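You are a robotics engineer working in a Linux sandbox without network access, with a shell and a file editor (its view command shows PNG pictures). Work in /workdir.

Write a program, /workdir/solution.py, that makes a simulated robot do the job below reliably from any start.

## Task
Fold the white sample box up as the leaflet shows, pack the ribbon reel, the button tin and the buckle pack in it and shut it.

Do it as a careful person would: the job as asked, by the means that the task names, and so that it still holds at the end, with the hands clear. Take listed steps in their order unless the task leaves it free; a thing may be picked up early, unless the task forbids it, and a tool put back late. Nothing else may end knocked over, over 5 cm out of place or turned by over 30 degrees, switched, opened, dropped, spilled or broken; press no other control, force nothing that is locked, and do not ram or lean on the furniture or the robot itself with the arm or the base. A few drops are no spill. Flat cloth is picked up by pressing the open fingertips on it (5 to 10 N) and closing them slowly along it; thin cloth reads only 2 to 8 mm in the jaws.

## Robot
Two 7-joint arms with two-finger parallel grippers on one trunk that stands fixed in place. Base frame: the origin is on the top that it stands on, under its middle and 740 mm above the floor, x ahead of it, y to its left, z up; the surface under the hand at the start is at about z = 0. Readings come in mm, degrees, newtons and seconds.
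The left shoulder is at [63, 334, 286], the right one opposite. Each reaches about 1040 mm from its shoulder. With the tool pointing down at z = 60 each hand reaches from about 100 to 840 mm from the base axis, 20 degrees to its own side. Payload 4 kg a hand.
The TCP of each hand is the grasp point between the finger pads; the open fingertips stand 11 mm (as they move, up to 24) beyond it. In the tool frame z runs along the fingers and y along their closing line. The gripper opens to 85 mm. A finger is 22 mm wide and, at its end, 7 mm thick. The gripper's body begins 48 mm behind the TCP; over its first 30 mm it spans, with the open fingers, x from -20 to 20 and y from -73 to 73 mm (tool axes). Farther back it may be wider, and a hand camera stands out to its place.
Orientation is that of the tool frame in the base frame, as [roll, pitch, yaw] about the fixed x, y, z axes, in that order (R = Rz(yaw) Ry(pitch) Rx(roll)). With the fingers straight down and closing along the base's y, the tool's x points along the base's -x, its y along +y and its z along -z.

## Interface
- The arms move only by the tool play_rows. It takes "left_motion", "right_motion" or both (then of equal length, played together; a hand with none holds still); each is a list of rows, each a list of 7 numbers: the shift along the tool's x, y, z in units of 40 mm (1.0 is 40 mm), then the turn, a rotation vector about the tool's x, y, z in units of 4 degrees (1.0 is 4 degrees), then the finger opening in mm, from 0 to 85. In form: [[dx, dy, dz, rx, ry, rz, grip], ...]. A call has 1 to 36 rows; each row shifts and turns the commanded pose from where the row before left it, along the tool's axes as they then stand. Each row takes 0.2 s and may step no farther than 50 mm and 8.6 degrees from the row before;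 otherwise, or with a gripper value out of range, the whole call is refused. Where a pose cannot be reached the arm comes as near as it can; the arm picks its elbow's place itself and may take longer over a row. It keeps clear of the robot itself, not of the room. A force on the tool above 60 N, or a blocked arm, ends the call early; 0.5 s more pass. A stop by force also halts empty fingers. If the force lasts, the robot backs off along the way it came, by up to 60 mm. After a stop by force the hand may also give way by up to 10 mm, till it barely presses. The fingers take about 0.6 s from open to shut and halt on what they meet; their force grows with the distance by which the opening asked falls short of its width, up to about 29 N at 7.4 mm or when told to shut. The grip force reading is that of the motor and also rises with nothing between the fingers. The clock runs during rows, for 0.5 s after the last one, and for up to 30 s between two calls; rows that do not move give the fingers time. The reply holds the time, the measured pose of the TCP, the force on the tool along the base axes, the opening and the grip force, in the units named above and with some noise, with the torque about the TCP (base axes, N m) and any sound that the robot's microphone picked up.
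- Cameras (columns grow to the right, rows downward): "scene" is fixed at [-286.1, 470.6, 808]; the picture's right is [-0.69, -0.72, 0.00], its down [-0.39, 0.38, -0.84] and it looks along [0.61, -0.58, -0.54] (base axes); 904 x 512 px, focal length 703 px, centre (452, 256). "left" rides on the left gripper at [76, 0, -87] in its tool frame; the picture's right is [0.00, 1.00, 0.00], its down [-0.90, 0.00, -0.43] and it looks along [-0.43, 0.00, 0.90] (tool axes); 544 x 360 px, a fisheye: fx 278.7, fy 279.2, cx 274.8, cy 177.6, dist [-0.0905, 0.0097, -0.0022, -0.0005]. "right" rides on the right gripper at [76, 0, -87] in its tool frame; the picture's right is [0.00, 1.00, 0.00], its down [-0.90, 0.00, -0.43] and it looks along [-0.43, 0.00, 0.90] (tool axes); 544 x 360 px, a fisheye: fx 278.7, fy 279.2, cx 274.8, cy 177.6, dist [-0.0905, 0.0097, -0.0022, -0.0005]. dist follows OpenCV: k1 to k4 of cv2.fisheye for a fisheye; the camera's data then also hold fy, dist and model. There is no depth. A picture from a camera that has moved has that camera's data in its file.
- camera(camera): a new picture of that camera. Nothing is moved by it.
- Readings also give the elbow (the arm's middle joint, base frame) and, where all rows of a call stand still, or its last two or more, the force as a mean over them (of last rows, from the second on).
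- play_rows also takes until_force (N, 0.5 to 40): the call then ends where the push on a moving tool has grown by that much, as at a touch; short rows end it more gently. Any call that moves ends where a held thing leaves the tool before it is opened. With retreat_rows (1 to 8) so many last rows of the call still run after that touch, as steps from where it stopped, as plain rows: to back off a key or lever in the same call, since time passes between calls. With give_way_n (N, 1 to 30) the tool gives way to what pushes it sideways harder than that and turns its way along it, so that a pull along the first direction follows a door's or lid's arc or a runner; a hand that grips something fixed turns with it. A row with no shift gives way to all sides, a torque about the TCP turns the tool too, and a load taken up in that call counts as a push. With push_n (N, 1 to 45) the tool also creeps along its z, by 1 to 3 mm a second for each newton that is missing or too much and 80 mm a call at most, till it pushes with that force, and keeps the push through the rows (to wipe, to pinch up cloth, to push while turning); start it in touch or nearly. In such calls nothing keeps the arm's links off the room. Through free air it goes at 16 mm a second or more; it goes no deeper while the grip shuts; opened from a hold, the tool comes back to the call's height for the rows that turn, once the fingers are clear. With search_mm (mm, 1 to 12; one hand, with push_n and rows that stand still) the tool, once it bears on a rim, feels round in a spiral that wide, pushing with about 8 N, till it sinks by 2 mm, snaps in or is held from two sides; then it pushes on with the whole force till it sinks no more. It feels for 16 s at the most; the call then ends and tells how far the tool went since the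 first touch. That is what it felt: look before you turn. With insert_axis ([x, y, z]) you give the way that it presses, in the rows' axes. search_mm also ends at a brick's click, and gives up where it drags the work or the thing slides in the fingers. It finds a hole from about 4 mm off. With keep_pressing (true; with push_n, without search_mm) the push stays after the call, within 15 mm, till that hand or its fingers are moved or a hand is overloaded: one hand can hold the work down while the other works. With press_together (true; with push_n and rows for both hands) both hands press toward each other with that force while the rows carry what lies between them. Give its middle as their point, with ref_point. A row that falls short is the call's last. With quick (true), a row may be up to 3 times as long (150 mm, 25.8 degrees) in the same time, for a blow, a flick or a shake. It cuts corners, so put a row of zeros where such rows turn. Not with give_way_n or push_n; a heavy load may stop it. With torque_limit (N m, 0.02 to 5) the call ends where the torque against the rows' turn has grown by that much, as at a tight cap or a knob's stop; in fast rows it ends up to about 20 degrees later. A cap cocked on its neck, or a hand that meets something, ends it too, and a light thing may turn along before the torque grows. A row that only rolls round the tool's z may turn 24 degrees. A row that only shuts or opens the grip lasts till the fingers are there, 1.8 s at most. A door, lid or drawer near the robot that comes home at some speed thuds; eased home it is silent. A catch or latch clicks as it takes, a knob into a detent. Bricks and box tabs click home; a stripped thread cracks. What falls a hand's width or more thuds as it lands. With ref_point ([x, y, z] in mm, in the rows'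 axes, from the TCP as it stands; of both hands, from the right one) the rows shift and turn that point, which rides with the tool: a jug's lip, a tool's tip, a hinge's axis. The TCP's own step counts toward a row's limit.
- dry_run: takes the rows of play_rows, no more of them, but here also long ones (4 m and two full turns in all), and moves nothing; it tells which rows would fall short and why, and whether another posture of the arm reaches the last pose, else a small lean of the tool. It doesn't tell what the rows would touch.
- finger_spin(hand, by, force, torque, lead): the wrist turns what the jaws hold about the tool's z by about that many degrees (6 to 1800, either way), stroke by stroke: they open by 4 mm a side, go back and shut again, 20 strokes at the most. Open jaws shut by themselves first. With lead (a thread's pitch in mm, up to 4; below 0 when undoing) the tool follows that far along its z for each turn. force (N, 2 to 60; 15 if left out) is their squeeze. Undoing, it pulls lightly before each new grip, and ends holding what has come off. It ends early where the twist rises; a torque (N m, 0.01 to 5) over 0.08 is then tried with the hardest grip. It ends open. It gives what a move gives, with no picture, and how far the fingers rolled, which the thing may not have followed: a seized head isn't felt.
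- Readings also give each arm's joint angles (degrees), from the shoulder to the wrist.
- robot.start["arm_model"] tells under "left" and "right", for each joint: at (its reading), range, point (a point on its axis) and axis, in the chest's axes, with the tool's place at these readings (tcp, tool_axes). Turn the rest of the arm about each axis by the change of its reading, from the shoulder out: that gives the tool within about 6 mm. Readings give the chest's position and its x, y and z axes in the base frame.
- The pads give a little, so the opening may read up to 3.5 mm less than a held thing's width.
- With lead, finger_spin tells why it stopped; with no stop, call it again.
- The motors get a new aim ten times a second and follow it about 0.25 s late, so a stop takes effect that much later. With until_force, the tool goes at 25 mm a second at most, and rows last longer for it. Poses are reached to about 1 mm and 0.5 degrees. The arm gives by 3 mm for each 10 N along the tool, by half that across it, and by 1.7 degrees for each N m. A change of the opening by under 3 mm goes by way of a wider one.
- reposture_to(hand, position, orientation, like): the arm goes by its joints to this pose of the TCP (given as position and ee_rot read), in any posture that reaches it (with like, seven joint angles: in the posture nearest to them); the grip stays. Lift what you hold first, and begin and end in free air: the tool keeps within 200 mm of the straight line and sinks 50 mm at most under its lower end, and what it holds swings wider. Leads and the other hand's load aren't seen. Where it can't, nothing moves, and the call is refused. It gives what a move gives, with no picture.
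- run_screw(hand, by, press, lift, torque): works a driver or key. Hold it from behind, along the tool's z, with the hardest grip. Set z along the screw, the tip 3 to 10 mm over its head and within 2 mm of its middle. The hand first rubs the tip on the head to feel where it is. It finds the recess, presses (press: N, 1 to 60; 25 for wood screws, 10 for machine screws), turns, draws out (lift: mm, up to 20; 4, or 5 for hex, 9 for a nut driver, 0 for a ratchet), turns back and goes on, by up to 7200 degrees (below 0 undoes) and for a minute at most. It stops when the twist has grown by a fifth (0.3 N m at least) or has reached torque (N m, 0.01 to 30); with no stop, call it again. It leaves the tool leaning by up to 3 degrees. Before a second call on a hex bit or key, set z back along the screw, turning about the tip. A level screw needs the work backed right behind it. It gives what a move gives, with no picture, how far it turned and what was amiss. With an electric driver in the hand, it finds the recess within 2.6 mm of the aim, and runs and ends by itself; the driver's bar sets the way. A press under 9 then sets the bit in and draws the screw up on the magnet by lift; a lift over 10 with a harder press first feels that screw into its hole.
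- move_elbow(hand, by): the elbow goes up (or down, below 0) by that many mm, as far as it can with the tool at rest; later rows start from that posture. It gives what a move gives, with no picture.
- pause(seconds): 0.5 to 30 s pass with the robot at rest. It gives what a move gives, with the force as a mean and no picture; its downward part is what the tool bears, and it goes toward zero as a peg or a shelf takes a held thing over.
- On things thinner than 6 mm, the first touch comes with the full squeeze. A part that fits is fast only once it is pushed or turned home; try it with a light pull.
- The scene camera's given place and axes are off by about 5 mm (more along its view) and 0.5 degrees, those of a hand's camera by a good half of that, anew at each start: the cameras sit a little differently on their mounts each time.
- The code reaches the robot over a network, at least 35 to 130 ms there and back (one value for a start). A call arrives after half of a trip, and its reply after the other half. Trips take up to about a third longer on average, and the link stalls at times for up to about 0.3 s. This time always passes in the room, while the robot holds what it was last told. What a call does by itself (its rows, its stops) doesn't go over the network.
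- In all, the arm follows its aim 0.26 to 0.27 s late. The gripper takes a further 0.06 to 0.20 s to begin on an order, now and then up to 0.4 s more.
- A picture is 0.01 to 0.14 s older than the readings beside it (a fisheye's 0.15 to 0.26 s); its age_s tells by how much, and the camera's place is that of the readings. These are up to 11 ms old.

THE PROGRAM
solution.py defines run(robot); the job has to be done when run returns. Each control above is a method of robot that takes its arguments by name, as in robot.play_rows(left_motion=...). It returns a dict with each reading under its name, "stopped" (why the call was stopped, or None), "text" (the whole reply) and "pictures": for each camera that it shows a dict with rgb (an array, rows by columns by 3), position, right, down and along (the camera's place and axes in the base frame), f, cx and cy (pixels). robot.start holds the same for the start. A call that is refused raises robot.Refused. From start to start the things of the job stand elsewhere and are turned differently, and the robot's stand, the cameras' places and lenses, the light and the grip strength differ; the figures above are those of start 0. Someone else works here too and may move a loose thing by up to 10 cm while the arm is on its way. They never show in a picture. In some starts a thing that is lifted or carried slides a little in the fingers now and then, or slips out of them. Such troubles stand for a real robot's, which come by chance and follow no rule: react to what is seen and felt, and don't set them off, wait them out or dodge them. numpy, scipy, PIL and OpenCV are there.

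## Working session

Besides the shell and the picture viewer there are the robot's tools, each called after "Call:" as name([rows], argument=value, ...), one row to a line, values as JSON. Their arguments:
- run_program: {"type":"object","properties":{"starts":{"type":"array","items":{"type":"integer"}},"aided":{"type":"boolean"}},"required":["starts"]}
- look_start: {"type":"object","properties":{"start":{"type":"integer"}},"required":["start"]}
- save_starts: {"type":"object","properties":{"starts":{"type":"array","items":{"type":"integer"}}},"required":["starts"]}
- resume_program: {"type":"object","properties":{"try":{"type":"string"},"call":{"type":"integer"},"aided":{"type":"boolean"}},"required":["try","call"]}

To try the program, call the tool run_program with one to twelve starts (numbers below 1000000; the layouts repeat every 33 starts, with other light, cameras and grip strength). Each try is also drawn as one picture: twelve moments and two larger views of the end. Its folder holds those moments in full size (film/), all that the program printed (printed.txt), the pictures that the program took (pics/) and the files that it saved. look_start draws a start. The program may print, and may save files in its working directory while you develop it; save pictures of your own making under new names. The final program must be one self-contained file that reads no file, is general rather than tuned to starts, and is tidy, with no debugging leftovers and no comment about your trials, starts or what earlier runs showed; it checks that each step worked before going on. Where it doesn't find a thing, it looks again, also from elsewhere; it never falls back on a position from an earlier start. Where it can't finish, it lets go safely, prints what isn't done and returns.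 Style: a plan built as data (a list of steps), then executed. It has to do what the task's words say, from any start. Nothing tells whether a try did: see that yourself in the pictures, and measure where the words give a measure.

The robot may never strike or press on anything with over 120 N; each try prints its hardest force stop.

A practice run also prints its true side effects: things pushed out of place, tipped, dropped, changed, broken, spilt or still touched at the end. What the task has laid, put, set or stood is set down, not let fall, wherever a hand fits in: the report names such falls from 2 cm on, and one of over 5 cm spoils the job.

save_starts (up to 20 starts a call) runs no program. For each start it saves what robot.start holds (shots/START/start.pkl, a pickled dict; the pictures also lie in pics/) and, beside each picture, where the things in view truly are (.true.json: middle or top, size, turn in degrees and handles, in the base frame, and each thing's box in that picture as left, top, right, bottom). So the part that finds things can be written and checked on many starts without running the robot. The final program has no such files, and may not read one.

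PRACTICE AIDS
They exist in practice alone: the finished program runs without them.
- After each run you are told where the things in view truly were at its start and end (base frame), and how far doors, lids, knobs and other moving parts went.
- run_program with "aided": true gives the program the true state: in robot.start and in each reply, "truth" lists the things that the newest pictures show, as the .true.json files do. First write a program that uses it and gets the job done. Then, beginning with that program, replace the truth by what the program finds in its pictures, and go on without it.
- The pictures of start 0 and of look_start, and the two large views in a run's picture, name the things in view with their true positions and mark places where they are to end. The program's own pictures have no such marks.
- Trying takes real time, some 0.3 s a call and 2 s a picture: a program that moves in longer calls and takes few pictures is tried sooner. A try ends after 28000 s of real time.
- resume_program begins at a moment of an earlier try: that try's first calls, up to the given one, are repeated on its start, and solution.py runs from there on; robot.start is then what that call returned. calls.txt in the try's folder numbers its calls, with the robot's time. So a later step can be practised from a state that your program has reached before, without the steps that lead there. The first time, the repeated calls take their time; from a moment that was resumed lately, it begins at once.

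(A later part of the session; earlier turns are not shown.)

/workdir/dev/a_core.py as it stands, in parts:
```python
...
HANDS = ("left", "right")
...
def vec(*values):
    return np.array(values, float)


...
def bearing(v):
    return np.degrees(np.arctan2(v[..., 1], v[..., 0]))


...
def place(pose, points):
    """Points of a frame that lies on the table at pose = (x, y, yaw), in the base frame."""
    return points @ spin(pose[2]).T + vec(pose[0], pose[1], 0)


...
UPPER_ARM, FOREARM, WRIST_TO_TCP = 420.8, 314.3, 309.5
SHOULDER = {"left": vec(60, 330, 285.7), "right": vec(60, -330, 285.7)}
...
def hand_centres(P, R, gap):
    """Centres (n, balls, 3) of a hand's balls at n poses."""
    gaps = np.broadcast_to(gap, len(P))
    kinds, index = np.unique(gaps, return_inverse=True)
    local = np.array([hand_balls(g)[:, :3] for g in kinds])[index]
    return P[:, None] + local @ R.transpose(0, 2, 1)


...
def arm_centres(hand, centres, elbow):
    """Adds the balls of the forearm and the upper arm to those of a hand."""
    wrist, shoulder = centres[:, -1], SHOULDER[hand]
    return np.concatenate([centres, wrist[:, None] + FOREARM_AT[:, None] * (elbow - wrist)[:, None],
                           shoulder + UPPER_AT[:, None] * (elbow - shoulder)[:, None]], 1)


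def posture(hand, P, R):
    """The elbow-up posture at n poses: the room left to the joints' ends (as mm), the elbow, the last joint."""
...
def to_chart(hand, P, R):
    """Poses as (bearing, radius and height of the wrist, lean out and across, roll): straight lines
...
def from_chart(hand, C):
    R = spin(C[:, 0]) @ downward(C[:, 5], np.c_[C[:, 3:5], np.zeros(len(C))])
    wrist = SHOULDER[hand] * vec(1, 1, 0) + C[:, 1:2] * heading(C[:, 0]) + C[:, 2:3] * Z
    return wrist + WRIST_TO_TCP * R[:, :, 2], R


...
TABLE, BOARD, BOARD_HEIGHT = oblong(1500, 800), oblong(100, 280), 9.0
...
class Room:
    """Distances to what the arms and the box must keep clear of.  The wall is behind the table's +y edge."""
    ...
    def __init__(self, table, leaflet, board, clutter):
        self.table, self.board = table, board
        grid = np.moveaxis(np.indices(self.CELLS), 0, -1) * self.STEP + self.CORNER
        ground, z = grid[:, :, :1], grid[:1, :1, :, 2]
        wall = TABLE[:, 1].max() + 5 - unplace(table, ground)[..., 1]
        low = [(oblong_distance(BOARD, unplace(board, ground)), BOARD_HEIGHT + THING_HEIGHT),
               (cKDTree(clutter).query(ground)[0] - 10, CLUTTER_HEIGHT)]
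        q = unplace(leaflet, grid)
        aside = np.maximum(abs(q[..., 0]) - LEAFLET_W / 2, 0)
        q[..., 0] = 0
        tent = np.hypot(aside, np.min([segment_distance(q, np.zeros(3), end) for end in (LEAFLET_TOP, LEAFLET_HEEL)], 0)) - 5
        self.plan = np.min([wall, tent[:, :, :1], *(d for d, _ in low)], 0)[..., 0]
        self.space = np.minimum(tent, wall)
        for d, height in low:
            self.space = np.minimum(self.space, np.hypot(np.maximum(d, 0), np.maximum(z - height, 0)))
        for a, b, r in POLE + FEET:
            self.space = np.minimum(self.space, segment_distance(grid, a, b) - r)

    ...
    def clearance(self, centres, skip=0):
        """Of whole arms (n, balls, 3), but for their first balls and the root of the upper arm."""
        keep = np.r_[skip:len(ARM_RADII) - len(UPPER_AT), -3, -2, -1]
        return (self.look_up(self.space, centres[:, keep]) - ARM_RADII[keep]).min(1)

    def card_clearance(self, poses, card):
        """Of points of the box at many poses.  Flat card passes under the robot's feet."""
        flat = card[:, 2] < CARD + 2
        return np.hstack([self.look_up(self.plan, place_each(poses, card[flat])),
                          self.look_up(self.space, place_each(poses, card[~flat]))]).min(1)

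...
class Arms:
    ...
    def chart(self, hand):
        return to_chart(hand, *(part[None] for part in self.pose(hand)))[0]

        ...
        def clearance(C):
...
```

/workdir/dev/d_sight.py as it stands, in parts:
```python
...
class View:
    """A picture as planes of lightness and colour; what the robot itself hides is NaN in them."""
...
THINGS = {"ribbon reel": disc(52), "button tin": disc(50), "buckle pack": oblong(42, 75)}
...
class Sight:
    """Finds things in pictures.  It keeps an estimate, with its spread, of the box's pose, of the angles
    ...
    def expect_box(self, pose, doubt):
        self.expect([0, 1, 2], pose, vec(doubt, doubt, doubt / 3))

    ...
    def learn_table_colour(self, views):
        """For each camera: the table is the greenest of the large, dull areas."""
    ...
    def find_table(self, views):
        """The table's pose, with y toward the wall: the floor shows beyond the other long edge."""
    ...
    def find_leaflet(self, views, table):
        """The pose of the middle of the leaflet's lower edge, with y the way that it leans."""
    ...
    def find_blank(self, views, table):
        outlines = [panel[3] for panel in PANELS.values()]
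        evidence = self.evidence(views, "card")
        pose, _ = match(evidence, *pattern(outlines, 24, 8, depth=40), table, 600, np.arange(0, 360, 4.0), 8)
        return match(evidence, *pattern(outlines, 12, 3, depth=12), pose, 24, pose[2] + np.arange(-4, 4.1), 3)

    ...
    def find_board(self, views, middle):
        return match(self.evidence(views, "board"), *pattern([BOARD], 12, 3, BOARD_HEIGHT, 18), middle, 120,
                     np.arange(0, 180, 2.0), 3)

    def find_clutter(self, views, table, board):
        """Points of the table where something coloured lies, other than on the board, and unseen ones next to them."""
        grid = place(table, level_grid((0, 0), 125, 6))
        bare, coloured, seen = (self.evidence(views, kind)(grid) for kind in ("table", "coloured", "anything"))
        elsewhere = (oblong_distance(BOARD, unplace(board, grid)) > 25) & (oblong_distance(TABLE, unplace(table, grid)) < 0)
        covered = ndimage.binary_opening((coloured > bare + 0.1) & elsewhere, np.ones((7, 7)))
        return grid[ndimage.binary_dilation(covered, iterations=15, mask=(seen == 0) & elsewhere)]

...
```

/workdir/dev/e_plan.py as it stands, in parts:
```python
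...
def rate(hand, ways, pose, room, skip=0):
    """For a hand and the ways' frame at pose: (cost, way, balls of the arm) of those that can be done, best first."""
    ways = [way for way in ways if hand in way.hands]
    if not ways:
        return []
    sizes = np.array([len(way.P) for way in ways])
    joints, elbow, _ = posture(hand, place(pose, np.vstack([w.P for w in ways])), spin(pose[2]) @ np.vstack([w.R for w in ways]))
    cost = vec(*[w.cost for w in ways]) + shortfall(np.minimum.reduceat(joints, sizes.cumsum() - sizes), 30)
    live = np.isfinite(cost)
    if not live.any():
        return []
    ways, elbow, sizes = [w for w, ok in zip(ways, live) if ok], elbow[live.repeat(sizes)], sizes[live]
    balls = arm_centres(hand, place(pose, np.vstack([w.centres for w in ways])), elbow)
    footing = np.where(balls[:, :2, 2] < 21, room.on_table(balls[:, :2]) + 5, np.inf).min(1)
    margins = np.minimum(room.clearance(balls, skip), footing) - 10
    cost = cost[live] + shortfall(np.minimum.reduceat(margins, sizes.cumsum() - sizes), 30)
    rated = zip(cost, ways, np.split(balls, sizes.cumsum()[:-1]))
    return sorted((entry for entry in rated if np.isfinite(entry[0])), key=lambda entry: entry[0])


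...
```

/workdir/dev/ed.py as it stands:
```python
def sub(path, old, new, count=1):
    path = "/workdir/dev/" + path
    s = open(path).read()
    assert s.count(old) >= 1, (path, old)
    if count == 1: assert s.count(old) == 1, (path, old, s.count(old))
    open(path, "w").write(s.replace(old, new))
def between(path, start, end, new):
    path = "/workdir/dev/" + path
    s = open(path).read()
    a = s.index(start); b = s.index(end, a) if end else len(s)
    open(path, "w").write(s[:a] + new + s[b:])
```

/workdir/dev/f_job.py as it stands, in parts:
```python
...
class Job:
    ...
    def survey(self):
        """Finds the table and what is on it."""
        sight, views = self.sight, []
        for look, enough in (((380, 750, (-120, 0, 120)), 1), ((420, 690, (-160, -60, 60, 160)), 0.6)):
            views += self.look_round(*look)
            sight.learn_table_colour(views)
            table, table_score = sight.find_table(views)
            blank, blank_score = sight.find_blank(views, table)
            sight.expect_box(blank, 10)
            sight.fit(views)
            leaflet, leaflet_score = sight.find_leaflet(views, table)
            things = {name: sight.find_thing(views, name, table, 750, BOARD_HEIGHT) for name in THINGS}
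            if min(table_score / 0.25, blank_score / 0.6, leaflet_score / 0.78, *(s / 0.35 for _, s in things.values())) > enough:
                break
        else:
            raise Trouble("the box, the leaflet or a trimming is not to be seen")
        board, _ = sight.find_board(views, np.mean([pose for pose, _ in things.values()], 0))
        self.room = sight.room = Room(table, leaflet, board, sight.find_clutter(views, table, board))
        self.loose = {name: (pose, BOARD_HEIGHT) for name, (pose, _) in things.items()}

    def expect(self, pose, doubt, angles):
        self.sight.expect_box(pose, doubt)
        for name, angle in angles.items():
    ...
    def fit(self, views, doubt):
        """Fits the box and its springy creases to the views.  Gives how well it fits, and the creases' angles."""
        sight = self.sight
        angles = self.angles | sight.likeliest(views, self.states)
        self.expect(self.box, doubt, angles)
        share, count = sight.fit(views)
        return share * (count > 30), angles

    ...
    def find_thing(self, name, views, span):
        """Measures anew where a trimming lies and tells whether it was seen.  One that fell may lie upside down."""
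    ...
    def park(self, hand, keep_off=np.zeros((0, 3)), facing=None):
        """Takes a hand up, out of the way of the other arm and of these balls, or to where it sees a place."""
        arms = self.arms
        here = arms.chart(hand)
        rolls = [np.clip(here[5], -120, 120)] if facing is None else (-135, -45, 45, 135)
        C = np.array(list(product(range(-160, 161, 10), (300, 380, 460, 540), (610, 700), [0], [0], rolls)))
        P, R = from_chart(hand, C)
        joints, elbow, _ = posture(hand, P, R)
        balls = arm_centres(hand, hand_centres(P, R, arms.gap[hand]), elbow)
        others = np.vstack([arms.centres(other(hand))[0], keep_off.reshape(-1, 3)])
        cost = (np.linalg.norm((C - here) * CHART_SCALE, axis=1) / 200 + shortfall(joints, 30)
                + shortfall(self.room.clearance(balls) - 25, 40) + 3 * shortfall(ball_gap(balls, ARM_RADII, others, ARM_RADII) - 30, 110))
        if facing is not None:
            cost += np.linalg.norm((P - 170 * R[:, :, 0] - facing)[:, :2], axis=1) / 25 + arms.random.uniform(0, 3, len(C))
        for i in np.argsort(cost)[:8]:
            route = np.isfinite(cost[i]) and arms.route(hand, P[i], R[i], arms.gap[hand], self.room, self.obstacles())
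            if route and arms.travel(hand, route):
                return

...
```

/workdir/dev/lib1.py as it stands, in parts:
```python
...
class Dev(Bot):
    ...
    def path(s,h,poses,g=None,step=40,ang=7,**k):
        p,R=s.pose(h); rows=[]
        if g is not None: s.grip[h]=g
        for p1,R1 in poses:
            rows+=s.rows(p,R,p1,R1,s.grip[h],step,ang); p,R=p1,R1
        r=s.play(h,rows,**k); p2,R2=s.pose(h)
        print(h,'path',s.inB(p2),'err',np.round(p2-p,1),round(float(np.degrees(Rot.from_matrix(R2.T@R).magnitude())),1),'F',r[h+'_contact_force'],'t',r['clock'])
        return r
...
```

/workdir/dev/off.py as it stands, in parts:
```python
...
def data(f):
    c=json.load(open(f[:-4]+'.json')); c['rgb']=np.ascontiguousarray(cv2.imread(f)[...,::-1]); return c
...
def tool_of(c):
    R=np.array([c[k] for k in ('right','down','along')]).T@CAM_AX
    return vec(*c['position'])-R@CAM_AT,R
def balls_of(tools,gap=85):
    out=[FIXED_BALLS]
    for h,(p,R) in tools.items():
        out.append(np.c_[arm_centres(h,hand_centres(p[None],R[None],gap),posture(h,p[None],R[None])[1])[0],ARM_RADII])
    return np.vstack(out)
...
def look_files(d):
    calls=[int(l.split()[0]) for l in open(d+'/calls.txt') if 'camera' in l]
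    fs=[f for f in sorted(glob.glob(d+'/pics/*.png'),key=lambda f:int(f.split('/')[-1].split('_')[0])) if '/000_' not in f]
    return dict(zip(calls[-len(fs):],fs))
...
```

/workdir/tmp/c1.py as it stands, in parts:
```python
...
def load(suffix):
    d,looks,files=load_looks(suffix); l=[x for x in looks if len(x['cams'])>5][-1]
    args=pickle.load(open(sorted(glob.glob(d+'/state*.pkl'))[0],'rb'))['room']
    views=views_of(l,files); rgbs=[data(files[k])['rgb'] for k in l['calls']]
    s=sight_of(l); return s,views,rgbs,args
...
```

```bash
cd /workdir; sed -n 340,670p dev/f_job.py; cat tmp/r229.py
```

```text
            cost = min(costs) - 2 * step.troubles
            if walls and not self.placed:
                cost = max(choose(later, self.box, self.room, roughly=True)[0] for later in todo)
            self.placed = walls
            if cost < (5 if walls else 8):
                return step
            legs = best_slide(todo, self.box, self.angles, self.room, self.arms.random)
            if legs:
                self.slide(legs)
            elif np.isfinite(min(costs)):
                return step
        raise Trouble("the hands can't get at the box")

    # ------------------------------------------------------------ folding

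    def lift_edge(self, hand, way, inward, force):
        """Presses a fingertip against a flat panel's edge and slowly carries it up by friction.  Gives how far
        off its expected place the edge was."""
        arms, inward = self.arms, self.toward(inward)
        arms.reach(hand, *self.run_of(way, "near")[-1][:2])
        arms.touch(hand, -7 * Z, 2)
        arms.shift(hand, 12 * inward - 1.2 * Z, step=5)
        for _ in range(5):
            felt = arms.force(hand)
            missing = force + felt @ inward
            if missing < 2.5 and felt[2] > 1.5:
                break
            arms.shift(hand, min(missing / 2, 5) * inward + np.clip(felt[2] - 4, -3, 6) / 3.3 * Z)
        off = arms.pose(hand)[0] - self.run_of(way, "lift")[0][0]
        arms.move(hand, self.run_of(way, "lift", by=off + 1.5 * Z)[1:], step=3)
        return off * vec(1, 1, 0)

    def resisted(self, hand, seconds):
        """Keeps a crease bent until it has set, and tells whether its spring was felt."""
        return np.linalg.norm(self.arms.pause(hand, seconds)) > 1

    def let_set(self, hand, way, step, seconds=3):
        """Lets a bent crease set and spring back, and looks at it."""
        step.begun = self.resisted(hand, seconds)
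        self.arms.move(hand, self.run_of(way, "away"))
        self.check(step, step.begun)

    def fold(self, step):
        """Bends a panel well past upright, as it springs back."""
        hand, way = self.begin(step)
        off = self.lift_edge(hand, way, -PANELS[step.name][2], 14)
        self.arms.pause(hand, 2)
        for run in ("off", "beside"):
            self.arms.move(hand, self.run_of(way, run))
        self.arms.move(hand, self.run_of(way, "under", by=off / 2) + self.run_of(way, "over"))
        self.arms.move(hand, self.run_of(way, "over")[-1:])
        self.let_set(hand, way, step, 4)

    def tuck_in(self, step):
        arms = self.arms
        hand, way = self.begin(step)
        arms.move(hand, self.run_of(way, "near", "sweep"))
        felt = np.linalg.norm(arms.pause(hand, 3)[:2]) > 0.28
        arms.move(hand, self.run_of(way, "away"))
        self.check(step, felt)

    def curl(self, step):
        """Bends the front wall's lower crease first and its top one next, so that the inner one won't take all the bend."""
        arms = self.arms
        hand, way = self.begin(step)
        for force in (14, 9, 15, 9):
            if not step.begun:
                self.lift_edge(hand, way, Y, force)
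                step.begun = self.resisted(hand, 3)
                self.angles.update(front=17 * step.begun, top=9)
                arms.move(hand, self.run_of(way, "down"))
                self.locate()
        if not step.begun:
            raise Trouble("the front wall's edge keeps slipping off the finger")
        arms.move(hand, self.run_of(way, "curl")[:1] * 3 + self.run_of(way, "curl"))
        self.let_set(hand, way, step, 4)

    def lock(self, step):
        """Rolls the inner wall over the ears, draws its two tabs over their slots and presses till they click in."""
        arms = self.arms
        hand, way = self.begin(step)
        state = "standing" if self.angles["front"] > 80 else "sprung" if self.angles["inner"] else "curled"
        stopped = arms.play(hand, self.run_of(way, state, "down"), until_force=28)
        self.angles["inner"] = 0 if stopped and state == "sprung" else 35
        if stopped or arms.play(hand, self.run_of(way, "pinch"), step=4) or arms.close(hand) > 28:
            raise Trouble("the inner wall does not go down")
        for _ in range(4):
            if arms.reply[hand + "_finger_gap"] > 11.5 or arms.force(hand) @ self.toward(Y) < 4.5:
                arms.shift(hand, self.toward(-6 * Y), step=2)
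        if arms.reply[hand + "_finger_gap"] > 13:
            raise Trouble("the inner wall does not go home")
        arms.set_gap(hand, 30)
        arms.shift(hand, 50 * Z)
        for pose in self.run_of(way, "top"):
            arms.move(hand, [pose] * 3)
            arms.touch(hand, -15 * Z, 3)
            arms.stay(hand, 8, push=-22 * Z)
            arms.shift(hand, 20 * Z)
            if arms.clicks > 1:
                break
        arms.shift(hand, 40 * Z)
        self.check(step, arms.clicks > 0)
        if arms.clicks < 2 and step.troubles < 3:
            raise Trouble("the tabs have not clicked in")

    def swing_up(self, step):
        """Bends the back wall up, with the lid."""
        arms = self.arms
        hand, way = self.begin(step)
        arms.move(hand, self.run_of(way, "near"))
        arms.move(hand, self.run_of(way, "grip") * 2)
        if not 0.8 < arms.close(hand) < 8:
            raise Trouble("the lid's flap is not in the fingers")
        arms.move(hand, self.run_of(way, "swing"))
        self.let_set(hand, way, step)

    def push_up(self, step, force):
        """Gets a hand in under the open lid and pushes the back wall upright, against its ears."""
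        arms = self.arms
        hand, way = self.begin(step, force)
        arms.move(hand, self.run_of(way, "near", "lift"), step=25)
        if arms.play(hand, self.run_of(way, "under"), step=25, until_force=7):
            raise Trouble("the lid's edge catches on the hand")
        arms.move(hand, self.run_of(way, "up"), step=25)
        if arms.force(other(hand))[2] < 6:
            raise Trouble("the box has slipped from under the holding hand")
        return hand, way

    def stand_up(self, step):
        self.let_set(*self.push_up(step, 25), step, 4)

    def shut(self, step):
        """One hand pushes the lid over near its hinge; the other one holds the box and leads the flap in."""
        arms = self.arms
        hand, way = self.push_up(step, 20)
        self.angles.update(back=40, lid=20)
        if arms.play(hand, self.run_of(way, "over"), until_force=13):
            raise Trouble("the lid catches on something")
        self.angles.update(back=70, lid=50)
        (helper, guide), self.held = self.held, None
        arms.move(helper, self.run_of(guide, "ready"))
        arms.move(hand, self.run_of(way, "lower"))
        arms.move(helper, self.run_of(guide, "guide"))
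        for pose, back_off in zip(self.run_of(way, "tuck"), self.run_of(guide, "yielding")):
            arms.play(hand, [pose], until_force=11)
            arms.move(helper, [back_off])
        for pose in self.run_of(way, "home"):
            if arms.play(hand, [pose], until_force=9) and arms.tip_height(hand) > LID_TOP + 3:
                raise Trouble("the flap does not go in")
        arms.pause(hand, 5)
        arms.shift(hand, 40 * Z)
        self.make_room(hand, self.run_of(way, "front"))
        p, R, _ = self.run_of(way, "front")[0]
        arms.move(hand, [(p + 40 * Z, R)])
        arms.touch(hand, -46 * Z, 2)
        proud = arms.tip_height(hand) > LID_TOP + 1
        arms.shift(hand, 50 * Z)
        if proud:
            raise Trouble("the lid has not gone home")
        self.angles.update(step.result)
        self.allow_for(step)
        if not self.find_box() or min(self.angles["back"], self.angles["lid"]) < 80:
            raise Trouble("the lid is not seen to stay shut")

    # ------------------------------------------------------------ packing

    def plan_packing(self, step, todo):
        """The ways to pack a thing, with the box and the other things as they will be by then."""
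        earlier = [s for s in todo if s.stage < step.stage]
        angles = self.angles | {name: a for s in earlier for name, a in s.result.items()}
        packed = self.packed | {s.name: np.r_[SLOTS[s.name][:2], 90] for s in earlier if s.name in SLOTS}
        card = np.vstack([raised(angles)] + [thing_points(name, pose, CARD) for name, pose in packed.items()])
        around = [thing_points(name, *where) for name, where in self.loose.items() if name != step.name and name not in packed]
        around = np.vstack([*around, place(self.box, raised(self.angles)) if not earlier else [-1000 * Z]])
        step.ways = carry_ways(step.name, *self.loose[step.name], around, card, self.room)

    def pick_up(self, hand, name, pick):
        arms = self.arms
        before = self.loose[name][0]
        self.make_room(hand, posed(before, pick.runs["down"]))
        self.hover(hand, way_start(before, pick), 30)
        if not self.find_thing(name, self.views([hand]), 130):
            raise Trouble(f"the {name} is not where it was")
        pose = self.loose[name][0]
        pose[2] = before[2] + (pose[2] - before[2] + 90) % 180 - 90
        if np.linalg.norm((pose - before) * vec(1, 1, 1.5)) > 15:
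            raise Moved
        above, (p, R, _) = run = posed(pose, pick.runs["down"])
        arms.move(hand, [above])
        arms.reach(hand, p + 28 * Z, R)
        if arms.play(hand, [(p, R)], until_force=4) and arms.pose(hand)[0][2] > p[2] + 4:
            raise Trouble(f"the fingers don't get round the {name}")
        if min(abs(2 * THINGS[name].max(0) - 1.5 - arms.close(hand))) > 5:
            raise Trouble(f"the {name} is not in the fingers")
        arms.carried, self.origin = name, (hand, run)
        arms.shift(hand, 75 * Z, step=25)

    def feel_load(self, hand):
        """Makes sure that the hand still has what it picked up."""
        arms, name = self.arms, self.arms.carried
        if name and arms.reply[hand + "_finger_gap"] < 30:
            arms.carried, below = None, arms.pose(hand)[0] * vec(1, 1, 0)
            self.loose[name] = below, self.ground_at(below)
            self.fallen.add(name)
            raise Trouble(f"the {name} slipped from the fingers")

    def carry_over(self, hand, run):
        self.feel_load(hand)
        self.make_room(hand, run)
        try:
            self.hover(hand, (*run[0][:2], 0.0), 30, 40)
        finally:
            self.feel_load(hand)

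    def set_down(self, hand, run):
        """Lets go of what a hand carries only once it is felt to rest."""
        arms = self.arms
        above, (p, R, gap) = run
        try:
            arms.move(hand, [above[:2]])
            arms.reach(hand, p + 22 * Z, R, 1.5)
            if not arms.touch(hand, -30 * Z, 2):
                raise Trouble(f"the {arms.carried} does not come to rest")
        finally:
            self.feel_load(hand)
        arms.set_gap(hand, gap)
        arms.carried = None
        arms.shift(hand, 90 * Z, step=25)

    def seek(self, name):
        """Looks for a thing from higher up, in ever wider bounds."""
        for span in (150, 400, 800):
            if self.find_thing(name, self.overview(self.loose[name][0]), span):
                return
        raise Trouble(f"the {name} is not to be seen")

    def pack(self, step):
        name = step.name
        self.let_go()
        _, hand, way, _ = choose(step, self.box, self.room)
        step.ways = ()
        self.pick_up(hand, name, way.pick)
        self.carry_over(hand, self.run_of(way, "down"))
        self.locate()
        self.set_down(hand, self.run_of(way, "down"))
        self.loose[name] = np.r_[place(self.box, SLOTS[name])[:2], self.box[2] + 90], CARD
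        self.find_thing(name, self.views([hand]), 60)
        if not self.count_as_packed(name):
            raise Trouble(f"the {name} is not in the box")

    def count_as_packed(self, name):
        """Takes a thing off the list of loose ones, if it lies in the box."""
        if name in self.loose and self.loose[name][1] == CARD:
            pose, _ = self.loose.pop(name)
            self.packed[name] = np.r_[unplace(self.box, pose * vec(1, 1, 0))[:2], pose[2] - self.box[2]]
        return name in self.packed

    # ------------------------------------------------------------ the whole

    def release(self):
        """Puts back what a hand carries, and takes both hands off the box."""
        arms = self.arms
        if arms.carried:
            self.carry_over(*self.origin)
            self.set_down(*self.origin)
        for hand in HANDS:
            if self.held and self.held[0] == hand:
                continue
            if arms.reply[hand + "_finger_gap"] > arms.gap[hand] + 0.8:
                arms.set_gap(hand, min(arms.reply[hand + "_finger_gap"] + 20, 85))
            arms.shift(hand, np.clip(110 - arms.pose(hand)[0][2], 0, 80) * Z)
        self.let_go()

    def start_afresh(self, step):
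        self.allow_for(step, step.troubles)
        self.release()
        for hand in filter(self.arms.turned_over, HANDS):
            self.arms.rise(hand, 380, 750)
        self.find_box()
        if step.name in self.loose:
            step.ways = ()
            self.seek(step.name)

    def work_through(self, todo):
        """Takes the steps off the list as they get done."""
        self.survey()
        setbacks, upset = 0, None
        while todo:
            step, self.tried = todo[0], []
            try:
                if upset:
                    self.start_afresh(upset)
                step = self.next_step(todo)
                self.allow_for(step, step.troubles)
                getattr(self, step.action)(step)
                todo.remove(step)
                upset = None
            except (Moved, Trouble) as trouble:
                setbacks, upset = setbacks + 1, step
                if isinstance(trouble, Trouble):
                    step.troubles += 1
                    for way in self.tried:
                        way.cost += 1.5
                if step.troubles > 2 and self.count_as_packed(step.name):
                    print(f"The {step.name} fell over the box and is left as it lies: {trouble}.")
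                    todo.remove(step)
                elif step.troubles > 5 or setbacks > 30:
                    raise Trouble(str(trouble) or "things keep moving")

    def withdraw(self):
        if self.room:
            self.release()
            for hand in HANDS:
                self.park(hand)


def run(robot):
    job, todo = Job(robot), make_plan()
    try:
        job.work_through(todo)
        print("The box is folded, packed and shut.")
    except (Trouble, robot.Refused) as trouble:
        print(f"Stopped: {trouble}.  Not done: {', '.join(map(str, todo))}.")
    try:
        job.withdraw()
    except (Trouble, robot.Refused) as trouble:
        print(f"The hands are not clear: {trouble}.")
import sys; sys.path.insert(0,'/workdir/dev')
from off import *
d='/workdir/runs/102_start229'; files=look_files(d); ks=sorted(files)
cs=[(files[k][:-4].split('_')[-1],data(files[k])) for k in ks[:7]]
tools={'left':tool_of(cs[0][1]),'right':tool_of(cs[3][1])}; V=[]
for h,c in cs:
    if h in HANDS: tools[h]=tool_of(c)
    V.append(View(h,c,balls_of(tools)))
s=Sight(); s.learn_table_colour(V); table,_=s.find_table(V); b,_=s.find_blank(V,table); s.expect_box(b,10); s.fit(V); leaf,ls=s.find_leaflet(V,table)
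board,_=s.find_board(V,vec(372,399,0)); args=(table,leaf,board,s.find_clutter(V,table,board)); room=Room(*args); pickle.dump(args,open('tmp/room229.pkl','wb'))
print(table,leaf,ls,'shoulder to wall',[400-unplace(table,SHOULDER[h])[1] for h in HANDS])
plan=make_plan(); box=vec(-301,-370,4)
st=[x for x in plan if x.name=='left front ear'][0]
c,hand,way,hold=choose(st,box,room); print(c,hand,to_chart(hand,place(box,way.P),spin(box[2])@way.R)[[0,-1]])
for k in ks:
    if k>230 and 'right' in files[k]: print(k,to_chart('right',*(x[None] for x in tool_of(json.load(open(files[k][:-4]+'.json')))))[0].round(),end='; ')
for hand in HANDS:
    out=[]
    for a in range(-170,171,10):
        C=np.array(list(product([a],(222,240,300,380),(420,480,600,750),(-10,0,10,20),[0],range(-135,136,45))),float); P,R=from_chart(hand,C); j,e,_=posture(hand,P,R)
        m=np.minimum(room.clearance(arm_centres(hand,hand_centres(P,R,0),e)),np.where(j>0,999,-999)); out.append(f"{a}:{m.max():.0f}")
    print('\n',hand,*out)
```

```bash
cd /workdir; cat dev/off.py; ls runs | awk -F_ '$1>=95' | tr '\n' ' '; nproc; cat dev/mk.sh; sed -n 1,60p dev/z_dev.py
```

```text
"""offline harness"""
import sys,glob,json,pickle,time,re; sys.path.insert(0,'/workdir/dev')
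from layouts import *
for f in ('a_core','d_sight','b_ways','e_plan'): exec(open(f'/workdir/dev/{f}.py').read())
np.set_printoptions(precision=1,suppress=True,linewidth=200)
def data(f):
    c=json.load(open(f[:-4]+'.json')); c['rgb']=np.ascontiguousarray(cv2.imread(f)[...,::-1]); return c
CAM_AT=vec(76,0,-87); CAM_AX=np.array([[0,1,0],[-0.903,0,-0.43],[-0.43,0,0.903]])
def tool_of(c):
    R=np.array([c[k] for k in ('right','down','along')]).T@CAM_AX
    return vec(*c['position'])-R@CAM_AT,R
def balls_of(tools,gap=85):
    out=[FIXED_BALLS]
    for h,(p,R) in tools.items():
        out.append(np.c_[arm_centres(h,hand_centres(p[None],R[None],gap),posture(h,p[None],R[None])[1])[0],ARM_RADII])
    return np.vstack(out)
def survey_views(n):
    fs=sorted(glob.glob(f'/workdir/runs/048_start{n}/pics/*.png')); cs=[(f[:-4].split('_')[-1],data(f)) for f in fs]
    tools={h:tool_of(c) for h,c in cs[:2]}; views=[]
    for i,(h,c) in enumerate(cs):
        if i==3: tools['right']=tool_of(cs[6][1])
        if h in HANDS: tools[h]=tool_of(c)
        views.append(View(h,c,balls_of(tools)))
    return views
def true_pose(T):
    b=T['white sample box']; pts=[(vec(0,0),vec(*b['centre'][:2]))]
    for k,(x,y) in {'lid':(0,219.05),'lid flap':(0,322),'inner wall':(0,-169.5),'right side':(122.25,0),'left side':(-122.25,0),'front wall':(0,-112.1),'back wall':(0,112.1),'wall top':(0,-141)}.items():
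        if 'white sample box '+k in T: pts.append((vec(x,y),vec(*T['white sample box '+k]['centre'][:2])))
    a,c=(np.array(v) for v in zip(*pts)); A=(a-a.mean(0))@vec(1,0)+1j*((a-a.mean(0))@vec(0,1)); C=(c-c.mean(0))@np.array([1,1j])
    yaw=np.degrees(np.angle((C*A.conj()).sum())) if len(a)>2 else b['yaw']
    return vec(*(c.mean(0)-spin(yaw)[:2,:2]@a.mean(0)),yaw)
def diff(a,b): return vec(a[0]-b[0],a[1]-b[1],wrap(a[2]-b[2]))
SURVEYS=(33,34,35,36,38,42,43,47,49,50,55,64)
ROOMS=(0,1,2,3,5,9,10,14,16,17,22,31)
def load_room(n):
    d=pickle.load(open(f'/workdir/tmp/room{n}.pkl','rb')); return Room(d['table'],d['leaflet'],d['board'],d['clutter']),d
def draw_room(room,boxes=(),label='',scale=3.0,pts=()):
    nx,ny=int(800/scale),int(460/scale)
    G=place(room.table,np.mgrid[-nx:nx,-ny:ny,:1][...,0].transpose(1,2,0)*scale)
    im=np.dstack([room.look_up(room.plan,G),room.look_up(room.space,G+20*Z),room.look_up(room.space,G+120*Z)]).transpose(1,0,2)[::-1]
    im=np.ascontiguousarray((np.clip(im,0,8)*20+70).astype(np.uint8))
    px=lambda p:(unplace(room.table,p)[...,:2]/scale*vec(1,-1)+vec(nx,ny))
    cv2.polylines(im,[px(place(room.table,np.c_[TABLE,np.zeros(4)])).astype(np.int32)],True,(0,0,0))
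    for h in HANDS:
        cv2.circle(im,tuple(px(SHOULDER[h]).astype(int)),int(715/scale),(0,140,0) if h=='left' else (160,0,160)); cv2.putText(im,h[0].upper(),tuple(px(SHOULDER[h]).astype(int)+[-5,5]),0,0.5,(255,255,255),2)
    cv2.arrowedLine(im,tuple(px(vec(0,0,0)).astype(int)),tuple(px(vec(120,0,0)).astype(int)),(0,0,0))
    for pose,col in boxes:
        for name,(*_,o) in PANELS.items(): cv2.polylines(im,[px(place(pose,np.c_[o,np.zeros(len(o))])).astype(np.int32)],True,col,2 if name=='floor' else 1)
    for p,col in pts: cv2.circle(im,tuple(px(vec(p[0],p[1],0)).astype(int)),1,col,-1)
    cv2.putText(im,label,(5,ny*2-6),0,0.55,(0,0,255),2)
    return im
def sheet(tiles,k=3,f='/workdir/tmp/col.png'):
    while len(tiles)%k: tiles.append(tiles[0]*0)
    cv2.imwrite(f,np.vstack([np.hstack(tiles[i:i+k]) for i in range(0,len(tiles),k)]))
def run_dir(suffix): return sorted(glob.glob(f'/workdir/runs/*{suffix}'))[-1]
def look_files(d):
    calls=[int(l.split()[0]) for l in open(d+'/calls.txt') if 'camera' in l]
    fs=[f for f in sorted(glob.glob(d+'/pics/*.png'),key=lambda f:int(f.split('/')[-1].split('_')[0])) if '/000_' not in f]
    return dict(zip(calls[-len(fs):],fs))
def load_looks(suffix):
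    d=run_dir(suffix); return d,pickle.load(open(d+'/looks.pkl','rb')),look_files(d)
def views_of(l,files): return [View(c,data(files[k]),b) for c,k,b in zip(l['cams'],l['calls'],l['balls'])]
def room_of(d): return Room(*pickle.load(open(sorted(glob.glob(d+'/state*.pkl'))[0],'rb'))['room'])
def sight_of(l,true=False,room=None):
    s=Sight(); s.room=room; s.state,s.spread,s.table_green=l['state'].copy(),l['spread'].copy(),l['green']
    if true:
        for n in CREASES:
            if n in l['T']: s.state[3+CREASES.index(n)]=l['T'][n]['now']
    return s
095_start113 096_start131 097_start200 097_start201 097_start202 097_start203 097_start204 097_start205 097_start207 097_start208 097_start209 097_start210 097_start211 098_start201 098_start204 099_start204 100_start204 101_start212 101_start213 101_start214 101_start215 101_start216 101_start217 101_start218 101_start219 101_start220 101_start221 101_start237 101_start242 102_start222 102_start223 102_start224 102_start225 102_start226 102_start227 102_start228 102_start229 102_start230 102_start231 102_start233 102_start234 2
#!/bin/bash
# usage: mk.sh final | mk.sh [extra.py] [run_suffix@call ...]
cd /workdir
cat dev/a_core.py dev/d_sight.py dev/b_ways.py dev/e_plan.py dev/f_job.py > solution.py
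if [ "$1" != final ]; then { cat dev/z_dev.py; echo; python3 dev/states.py "$@"; } >> solution.py; fi
python3 -c "import ast;ast.parse(open('solution.py').read())" && (python3 -m pyflakes solution.py 2>/dev/null | head); wc -c solution.py


# ================================================================ development glue
import pickle, base64, traceback, sys
np.set_printoptions(precision=1, suppress=True, linewidth=220)
SHORT = {"front wall": "front", "wall top": "top", "inner wall": "inner", "back wall": "back", "lid flap": "flap",
         "left lid wing": "left wing", "right lid wing": "right wing", "": "box"}
LOG, LOOKS, DEV = open("log.txt", "w"), [], {}
def log(*a): print(*a, file=LOG, flush=True)
def abbr(n): return ''.join(w[0] for w in n.split()) if ' ' in n else n


class Spy:
    def __init__(self, robot, count=0):
        self.r, self.count, self.T, self.Refused, self.start, self.told, self.pics = robot, count, {}, robot.Refused, robot.start, {}, []
        self.keep(robot.start)

    def keep(self, reply):
        self.seen = set()
        for t in reply.get("truth") or []:
            n = t["name"].replace("white sample box", "").strip()
            self.T[SHORT.get(n, n)] = t
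            self.seen.add(SHORT.get(n, n))

    def true_box(self):
        b = self.T.get("box")
        return vec(*b["centre"][:2], b["yaw"]) if b else None

    def __getattr__(self, name):
        def call(**k):
            reply = getattr(self.r, name)(**k)
            self.count += 1
            self.keep(reply)
            if name == "dry_run":
                if "short" in reply["text"] or not DEV.get("dry"): log("  DRY", reply["text"][:200]); DEV["dry"] = 1
                return reply
            if name == "camera":
                self.pics.append(self.count)
                return reply
            job = DEV["job"]; f = sys._getframe(1); names = []
            while f and len(names) < 3:
                if f.f_code.co_name not in ("play", "shift", "wrapped", "call"): names.append(f.f_code.co_name)
                f = f.f_back
            s = f"  [{self.count} t{reply['clock']:.0f}] {'<'.join(names[:2])}"
            for hand in HANDS:
                if hand + "_motion" in k or name == "pause" and not (job.held and job.held[0] == hand):
                    F = vec(*reply.get(hand + "_mean force", reply[hand + "_contact_force"]))
                    s += f" {hand[0].upper()}{unplace(job.box, vec(*reply[hand + '_position']))} F{F @ spin(job.box[2])} g{reply[hand + '_finger_gap']:.0f}"
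            off = [round(np.linalg.norm(posture(h, vec(*reply[h + '_position'])[None], Rotation.from_euler('xyz', reply[h + '_ee_rot'], degrees=True).as_matrix()[None])[1][0] - reply[h + '_elbow'])) for h in HANDS]
            if max(off) > 60 or name == "move_elbow": s += f" E{off[0]}/{off[1]}"
            for h in HANDS:
                if h + "_motion" in k or k.get("hand") == h:
                    q = vec(*reply[h + "_joint angles"])
                    if q[1] < 3 or abs(q[2]) > 45 or DEV.get("joints"): s += f" J{np.round(q).astype(int)}"
            if job.held: s += f" H{reply[job.held[0] + '_contact_force'][2]:.0f}"
            if reply.get("heard"): s += f" HEARD {reply['heard']}"
            if reply.get("stopped"): s += " touch" if "as was asked" in reply["stopped"] else " STOP " + reply["stopped"][:110]
            m = re.search(r"\(row[^)]*short[^)]*\)", reply["text"]) or re.search(r".{0,50}(short|could not|can't).{0,50}", reply["text"])
            if m: s += " TEXT " + m[0][:90]; DEV["short"] = DEV.get("short", 0) + 1
            if "would meet" in reply["text"]:
```

```bash
cd /workdir; cat > tmp/sect.py <<'EOF'
import sys,os; sys.path.insert(0,'/workdir/dev')
from off import *
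from multiprocessing import Pool
def one(d):
    n=int(d.split('start')[1]); f=f'/workdir/tmp/rm_{n}.pkl'
    files=look_files(d); ks=sorted(files)
    if not os.path.exists(f):
        cs=[(files[k][:-4].split('_')[-1],data(files[k])) for k in ks[:7]]
        tools={'left':tool_of(cs[0][1]),'right':tool_of(cs[3][1])}; V=[]
        for h,c in cs:
            if h in HANDS: tools[h]=tool_of(c)
            V.append(View(h,c,balls_of(tools)))
        s=Sight(); s.learn_table_colour(V); table,_=s.find_table(V); b,_=s.find_blank(V,table); s.expect_box(b,10); s.fit(V); leaf,ls=s.find_leaflet(V,table)
        things={name:s.find_thing(V,name,table,750,BOARD_HEIGHT)[0] for name in THINGS}
        board,_=s.find_board(V,np.mean(list(things.values()),0)); args=(table,leaf,board,s.find_clutter(V,table,board)); pickle.dump((args,s.box,things),open(f,'wb'))
    args,box,things=pickle.load(open(f,'rb')); room=Room(*args)
    out=f"{n} L{n%33}"
    for hand in HANDS:
        B=np.arange(-170,171,10)
        C=np.array(list(product(B,(222,240,300),(420,480,600,750),(0,10,20),[0],range(-135,136,45))),float); P,R=from_chart(hand,C); j,e,_=posture(hand,P,R)
        m=np.where(j>0,room.clearance(arm_centres(hand,hand_centres(P,R,0),e)),-99).reshape(len(B),-1).max(1)
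        used=[to_chart(hand,*(x[None] for x in tool_of(json.load(open(files[k][:-4]+'.json')))))[0][0] for k in ks if hand in files[k].split('/')[-1]]
        out+=f" | {hand[0]} start {used[0]:.0f} used {min(used):.0f}..{max(used):.0f} low "+' '.join(f"{b}:{v:.0f}" for b,v in zip(B[1:-1],m[1:-1]) if v<32)
    return out
ds=sorted(glob.glob('/workdir/runs/10[12]_*')+glob.glob('/workdir/runs/097_*'))
with Pool(2) as p:
    for o in p.imap(one,ds): print(o,flush=True)
EOF
time OMP_NUM_THREADS=1 python3 tmp/sect.py
```

```text
200 L2 | l start -28 used -89..100 low  | r start 7 used 7..150 low 
201 L3 | l start 31 used -79..33 low  | r start 51 used 30..81 low -70:29 -60:16 -50:9 -40:9 -30:16 -20:29
202 L4 | l start 24 used -30..90 low  | r start 47 used 30..90 low -70:25 -60:12 -50:5 -40:5 -30:12 -20:25
203 L5 | l start 20 used -28..70 low  | r start 50 used 50..84 low -70:25 -60:12 -50:5 -40:5 -30:12 -20:25
204 L6 | l start 72 used 2..72 low  | r start 48 used 48..75 low -70:18 -60:5 -50:-1 -40:-1 -30:6 -20:20
205 L7 | l start 29 used -26..42 low  | r start 49 used 48..85 low -70:18 -60:5 -50:-1 -40:-1 -30:6 -20:20
207 L9 | l start -20 used -149..-20 low  | r start 17 used -110..77 low 
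208 L10 | l start 36 used -150..36 low  | r start 52 used 52..166 low -70:29 -60:16 -50:9 -40:9 -30:16 -20:29
209 L11 | l start -25 used -87..130 low  | r start 23 used -70..83 low 
210 L12 | l start 33 used -68..130 low  | r start 47 used 20..90 low -60:19 -50:12 -40:12 -30:19
211 L13 | l start -31 used -90..80 low  | r start -2 used -2..97 low 
212 L14 | l start -46 used -160..100 low  | r start -90 used -90..146 low 
213 L15 | l start 31 used -25..46 low  | r start 47 used 47..86 low -70:23 -60:10 -50:3 -40:4 -30:11 -20:24
214 L16 | l start -1 used -150..76 low  | r start 32 used 30..84 low 
215 L17 | l start -48 used -80..36 low  | r start -89 used -89..81 low 
216 L18 | l start -21 used -150..-21 low  | r start 26 used -86..76 low 
217 L19 | l start -31 used -92..100 low  | r start 1 used 0..88 low 
218 L20 | l start 33 used -48..60 low  | r start 49 used 30..90 low -70:18 -60:5 -50:-1 -40:-1 -30:6 -20:20
219 L21 | l start -35 used -71..-10 low  | r start -32 used -32..44 low -160:12 -150:-1 -140:-8 -130:-8 -120:-1 -110:12 -100:32
220 L22 | l start 32 used -150..63 low  | r start 51 used -60..87 low 
221 L23 | l start -46 used -89..100 low  | r start -16 used -60..93 low 
237 L6 | l start 34 used -39..53 low  | r start 50 used 30..82 low -70:25 -60:12 -50:5 -40:5 -30:12 -20:25
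242 L11 | l start -26 used -75..52 low  | r start 10 used 10..96 low 
222 L24 | l start 39 used -20..41 low  | r start 52 used 50..81 low -70:18 -60:5 -50:-1 -40:-1 -30:6 -20:20
223 L25 | l start -49 used -71..-20 low  | r start -30 used -30..37 low -160:8 -150:-5 -140:-11 -130:-11 -120:-4 -110:10 -100:30
224 L26 | l start 31 used -28..80 low  | r start 47 used 47..91 low -70:25 -60:12 -50:5 -40:5 -30:12 -20:25
225 L27 | l start -50 used -71..-10 low  | r start -20 used -30..36 low -160:11 -150:-2 -140:-9 -130:-9 -120:-2 -110:11 -100:30
226 L28 | l start -35 used -71..-35 low  | r start -35 used -35..22 low -160:12 -150:-1 -140:-8 -130:-8 -120:-1 -110:12 -100:32
227 L29 | l start -48 used -77..-30 low  | r start -18 used -21..59 low -160:12 -150:-1 -140:-8 -130:-8 -120:-1 -110:12 -100:32
228 L30 | l start -27 used -102..110 low  | r start 7 used 7..160 low 
229 L31 | l start 28 used -151..60 low  | r start 47 used 20..165 low -60:19 -50:12 -40:12 -30:18 -20:31
230 L32 | l start -49 used -70..-10 low  | r start -27 used -27..29 low -160:1 -150:-12 -140:-18 -130:-18 -120:-11 -110:3 -100:23
231 L0 | l start -40 used -80..-30 low  | r start -32 used -32..61 low -160:11 -150:-2 -140:-9 -130:-9 -120:-2 -110:11 -100:30
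233 L2 | l start -30 used -89..120 low  | r start 4 used 0..99 low 
234 L3 | l start 23 used -22..54 low  | r start 52 used 50..88 low -70:18 -60:5 -50:-1 -40:-1 -30:6 -20:20
real	1m15.707s
user	2m0.650s
sys	0m16.262s
```

```bash
cd /workdir; python3 - <<'EOF'
import sys; sys.path.insert(0,'/workdir/dev')
from ed import *
sub('a_core.py','''        self.table, self.board = table, board
''','''        self.table, self.board, self.sector = table, board, dict.fromkeys(HANDS, (-180, 180))
''')
sub('a_core.py','''    def card_clearance(self, poses, card):
''','''    def confine(self, hand, start):
        """Notes the bearings that a wrist gets to from start: where the wall is near, even a tucked-in arm can't swing past it."""
        bearings = np.arange(-160, 161, 10)
        P, R = from_chart(hand, vec(*product(bearings, (222, 240, 300), (420, 480, 600, 750), (0, 10, 20), [0], range(-135, 136, 45))))
        joints, elbow, _ = posture(hand, P, R)
        margins = np.where(joints > 0, self.clearance(arm_centres(hand, hand_centres(P, R, 0), elbow)), -np.inf)
        best = margins.reshape(len(bearings), -1).max(1)
        if best.min() < 30:
            tightest = bearings[best.argmin()]
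            self.sector[hand] = (tightest, 180) if start > tightest else (-180, tightest)

    def posture(self, hand, P, R):
        """The room left to the joints' ends, of which there is none beyond the wrist's bearings, and the elbow."""
        joints, elbow, _ = posture(hand, P, R)
        (low, high), azimuth = self.sector[hand], bearing(P - WRIST_TO_TCP * R[:, :, 2] - SHOULDER[hand])
        return np.where((low <= azimuth) & (azimuth <= high), joints, 0), elbow

    def card_clearance(self, poses, card):
''')
sub('e_plan.py','''    joints, elbow, _ = posture(hand, place(pose, np.vstack([w.P''','''    joints, elbow = room.posture(hand, place(pose, np.vstack([w.P''')
sub('e_plan.py','''        joints, elbow, _ = posture(hand, P, R)
        margin = room''','''        joints, elbow = room.posture(hand, P, R)
        margin = room''')
sub('f_job.py','''        joints, elbow, _ = posture(hand, P, R)
        balls = arm_centres(hand, hand_centres(P, R, arms.gap[hand]), elbow)''','''        joints, elbow = self.room.posture(hand, P, R)
        balls = arm_centres(hand, hand_centres(P, R, arms.gap[hand]), elbow)''')
sub('f_job.py','''        self.loose = {name: (pose, BOARD_HEIGHT) for name, (pose, _) in things.items()}
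''','''        self.loose = {name: (pose, BOARD_HEIGHT) for name, (pose, _) in things.items()}
        for hand in HANDS:
            self.room.confine(hand, self.arms.chart(hand)[0])
''')
EOF
grep -n "posture(" dev/{a_core,d_sight,b_ways,e_plan,f_job}.py; sed -n 60,160p dev/z_dev.py; cat dev/states.py; cat runs/102_start229/printed.txt
```

```text
dev/a_core.py:247:def posture(hand, P, R):
dev/a_core.py:269:    return arm_centres(hand, hand_centres(P, R, gaps), posture(hand, P, R)[1])
dev/a_core.py:336:        joints, elbow, _ = posture(hand, P, R)
dev/a_core.py:343:    def posture(self, hand, P, R):
dev/a_core.py:345:        joints, elbow, _ = posture(hand, P, R)
dev/a_core.py:480:        highest = posture(hand, *(part[None] for part in self.pose(hand)))[1][0]
dev/a_core.py:554:            joints, elbow, _ = posture(hand, P, Rs)
dev/e_plan.py:88:    joints, elbow = room.posture(hand, place(pose, np.vstack([w.P for w in ways])), spin(pose[2]) @ np.vstack([w.R for w in ways]))
dev/e_plan.py:218:        joints, elbow = room.posture(hand, P, R)
dev/f_job.py:213:        joints, elbow = self.room.posture(hand, P, R)
            if "would meet" in reply["text"]:
                keep, job.arms.reply = job.arms.reply, reply
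                a, b = (job.arms.centres(h)[0] for h in HANDS); job.arms.reply = keep
                G = cdist(a, b) - ARM_RADII - ARM_RADII[:, None]; s += f" BALLS {G.min():.0f} {np.unravel_index(G.argmin(), G.shape)}".replace("np.int64", "")
                s += " elbow off " + str([round(np.linalg.norm(posture(h, *(x[None] for x in (vec(*reply[h + '_position']), Rotation.from_euler('xyz', reply[h + '_ee_rot'], degrees=True).as_matrix())))[1][0] - reply[h + '_elbow'])) for h in HANDS])
            ch = {n: t["now"] for n, t in self.T.items() if "now" in t and abs(t["now"] - self.told.get(n, 0)) > 1.5}
            self.told.update(ch)
            s += " | " + " ".join(f"{abbr(n)}={a:.0f}" for n, a in ch.items())
            if "box" in self.seen:
                b = self.true_box()
                if np.abs(b - self.told.get("_", 0)).max() > 2.5: s += f" box{b}"; self.told["_"] = b
                if self.T["box"]["tilt"] > 1: s += f" tilt{self.T['box']['tilt']}"
            log(s)
            return reply
        return call


def wrap_method(cls, name, before=None, after=None):
    plain = getattr(cls, name)
    def wrapped(self, *a, **k):
        token = before(self, *a, **k) if before else None
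        try:
            out = plain(self, *a, **k)
        except (Trouble, Moved) as e:
            if not getattr(e, "told", 0): e.told = 1; log(f"!! {name}: {type(e).__name__} {e}"); DEV["troubles"].append(f"{DEV['spy'].count}:{DEV.get('step')}:{str(e)[:40] or 'moved'}")
            raise
        if after: after(self, out, token, *a, **k)
        return out
    setattr(cls, name, wrapped)


def before_fit(sight, views):
    spy = DEV["spy"]
    LOOKS.append(dict(count=spy.count, calls=[v.call for v in views], cams=[v.camera for v in views], balls=[v.balls for v in views], state=sight.state.copy(), spread=sight.spread.copy(),
                      green=dict(sight.table_green), T=dict(spy.T), seen=set(spy.seen), step=DEV.get("step")))
    return sight.box
def after_fit(sight, out, old, views):
    spy = DEV["spy"]; b = spy.true_box(); s = f"  fit@{spy.count} share {out[0]:.2f} n{out[1]} moved{sight.box - old} sd{np.sqrt(np.diag(sight.spread)[:3])}"
    if b is not None and "box" in spy.seen:
        e = sight.box - b; e[2] = wrap(e[2]); s += f" ERR{e}"; DEV["err"].append(np.hypot(*e[:2]))
        s += " " + " ".join(f"{abbr(n)}:{a:.0f}/{spy.T[n]['now']:.0f}" for n, a in sight.angles.items() if n in spy.seen and abs(a - spy.T[n]["now"]) > 6)
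    log(s)
wrap_method(Sight, "fit", before_fit, after_fit)
wrap_method(Sight, "favours", None, lambda s, out, t, *a: log(f"  favours {out:.2f}"))
wrap_method(Sight, "search", lambda s, *a: s.box, lambda s, out, t, *a: log(f"  search moved {s.box - t}"))
def after_likely(s, out, t, views, cands):
    if cands: log("  likeliest", out, "true", {n: round(DEV["spy"].T[n]["now"]) for n in cands[0] if n in DEV["spy"].T})
wrap_method(Sight, "likeliest", None, after_likely)
def after_thing(s, out, t, views, name, *a):
    T = DEV["spy"].T.get(name)
    log(f"  find {name}@{DEV['spy'].count} {out[0]} score {out[1]:.2f}", T and f"true {T['centre']} yaw {T['yaw']} tilt {T['tilt']}")
wrap_method(Sight, "find_thing", None, after_thing)
def after_view(v, out, t, camera, data, balls): v.call, v.balls = DEV["spy"].count, balls
wrap_method(View, "__init__", None, after_view)
def before_step(job, step):
    DEV["step"] = abbr(step.name) + step.action[:2]; log(f"== {step} at call {DEV['spy'].count}, box {job.box}")
for action in ("fold", "tuck_in", "curl", "lock", "swing_up", "stand_up", "shut", "pack"): wrap_method(Job, action, before_step)
def before_slide(job, legs):
    DEV["step"] = "slide"; DEV["slides"] += 1; log("== slide", *[f"{h} {g.P[-1]} {p[0]}->{p[-1]} ({len(p)})" for h, g, p in legs])
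wrap_method(Job, "slide", before_slide)
def save_state(job, todo):
    spy = DEV["spy"]
    state = dict(count=spy.count, T=spy.T, clock=job.arms.reply['clock'], sight={k: v for k, v in job.sight.__dict__.items() if k != 'room'}, room=DEV["room"], angles=job.angles, loose=job.loose, packed=job.packed,
                 placed=job.placed, held=job.held and job.held[0], gap=job.arms.gap, todo=[str(s) for s in todo])
    pickle.dump(state, open(f"state{spy.count:04d}.pkl", "wb")); pickle.dump(LOOKS, open("looks.pkl", "wb"))
    if DEV.get("until") and DEV["until"](job, todo): raise SystemExit
wrap_method(Job, "next_step", save_state)
def keep_room(room, *a): DEV["room"] = a
wrap_method(Room, "__init__", keep_room)
final_run, plain_init, plain_survey, plain_plan = run, Job.__init__, Job.survey, make_plan


def run(robot):
    global make_plan
    def misfit(t):
        T, now = pickle.loads(base64.b64decode(STATE[t]))["T"], Spy(robot).T
        return abs(t - robot.start["clock"]) / 10 + np.mean([np.linalg.norm(np.subtract(T[n]["centre"], now[n]["centre"])) for n in now if n in T and "centre" in T[n]] or [0])
    state = pickle.loads(base64.b64decode(STATE[min(STATE, key=misfit)])) if STATE and robot.start["clock"] > 1 else None
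    spy = Spy(robot, state["count"] if state else 0)
    DEV.update(spy=spy, troubles=[], err=[0], slides=0)
    def init(job, robot):
        plain_init(job, robot); DEV["job"] = job
        if state:
            spy.T = {**state["T"], **spy.T}
            job.sight.__dict__.update(state["sight"]); job.room = job.sight.room = Room(*state["room"]); job.arms.gap = state["gap"]
            job.angles, job.loose, job.packed, job.placed = (state[k] for k in ("angles", "loose", "packed", "placed"))
            job.held = state["held"] and (state["held"], None)
            job.survey = lambda: None
    Job.__init__ = init
    if state: make_plan = lambda: [s for s in plain_plan() if str(s) in state["todo"] or s.action == "stand_up" and "pack: ribbon reel" in state["todo"] and state["angles"].get("back", 0) < 25]
    try:
        final_run(spy)
    except SystemExit:
        pass
    except Exception:
        log(traceback.format_exc()); print(traceback.format_exc()[-500:])
    pickle.dump(LOOKS, open("looks.pkl", "wb"))
    print(f"calls {spy.count} t{DEV['job'].arms.reply['clock']:.0f} cpu{time.process_time():.0f} slides {DEV['slides']} maxerr {max(DEV['err']):.1f} short {DEV.get('short', 0)}", *DEV["troubles"][:8], sep="; ")
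import sys, glob, base64
S, extra = {}, ""
for a in sys.argv[1:]:
    if a.endswith(".py"): extra += open(a).read()
    elif "@" in a:
        suf, c = a.split("@"); d = sorted(glob.glob(f"/workdir/runs/*{suf}"))[-1]
        t = [float(l.split()[1]) for l in open(d + "/calls.txt") if l.split()[0] == c][0]
        S[t] = base64.b64encode(open(f"{d}/state{int(c):04d}.pkl", "rb").read()).decode()
print("STATE =", repr(S)); print(extra)
Stopped: there is no free path for the right hand.  Not done: tuck in: left front ear, curl: front, lock: front, fold: left wing, fold: right wing, fold: flap, swing up: back, stand up: back, pack: ribbon reel, pack: button tin, pack: buckle pack, shut: lid.
```

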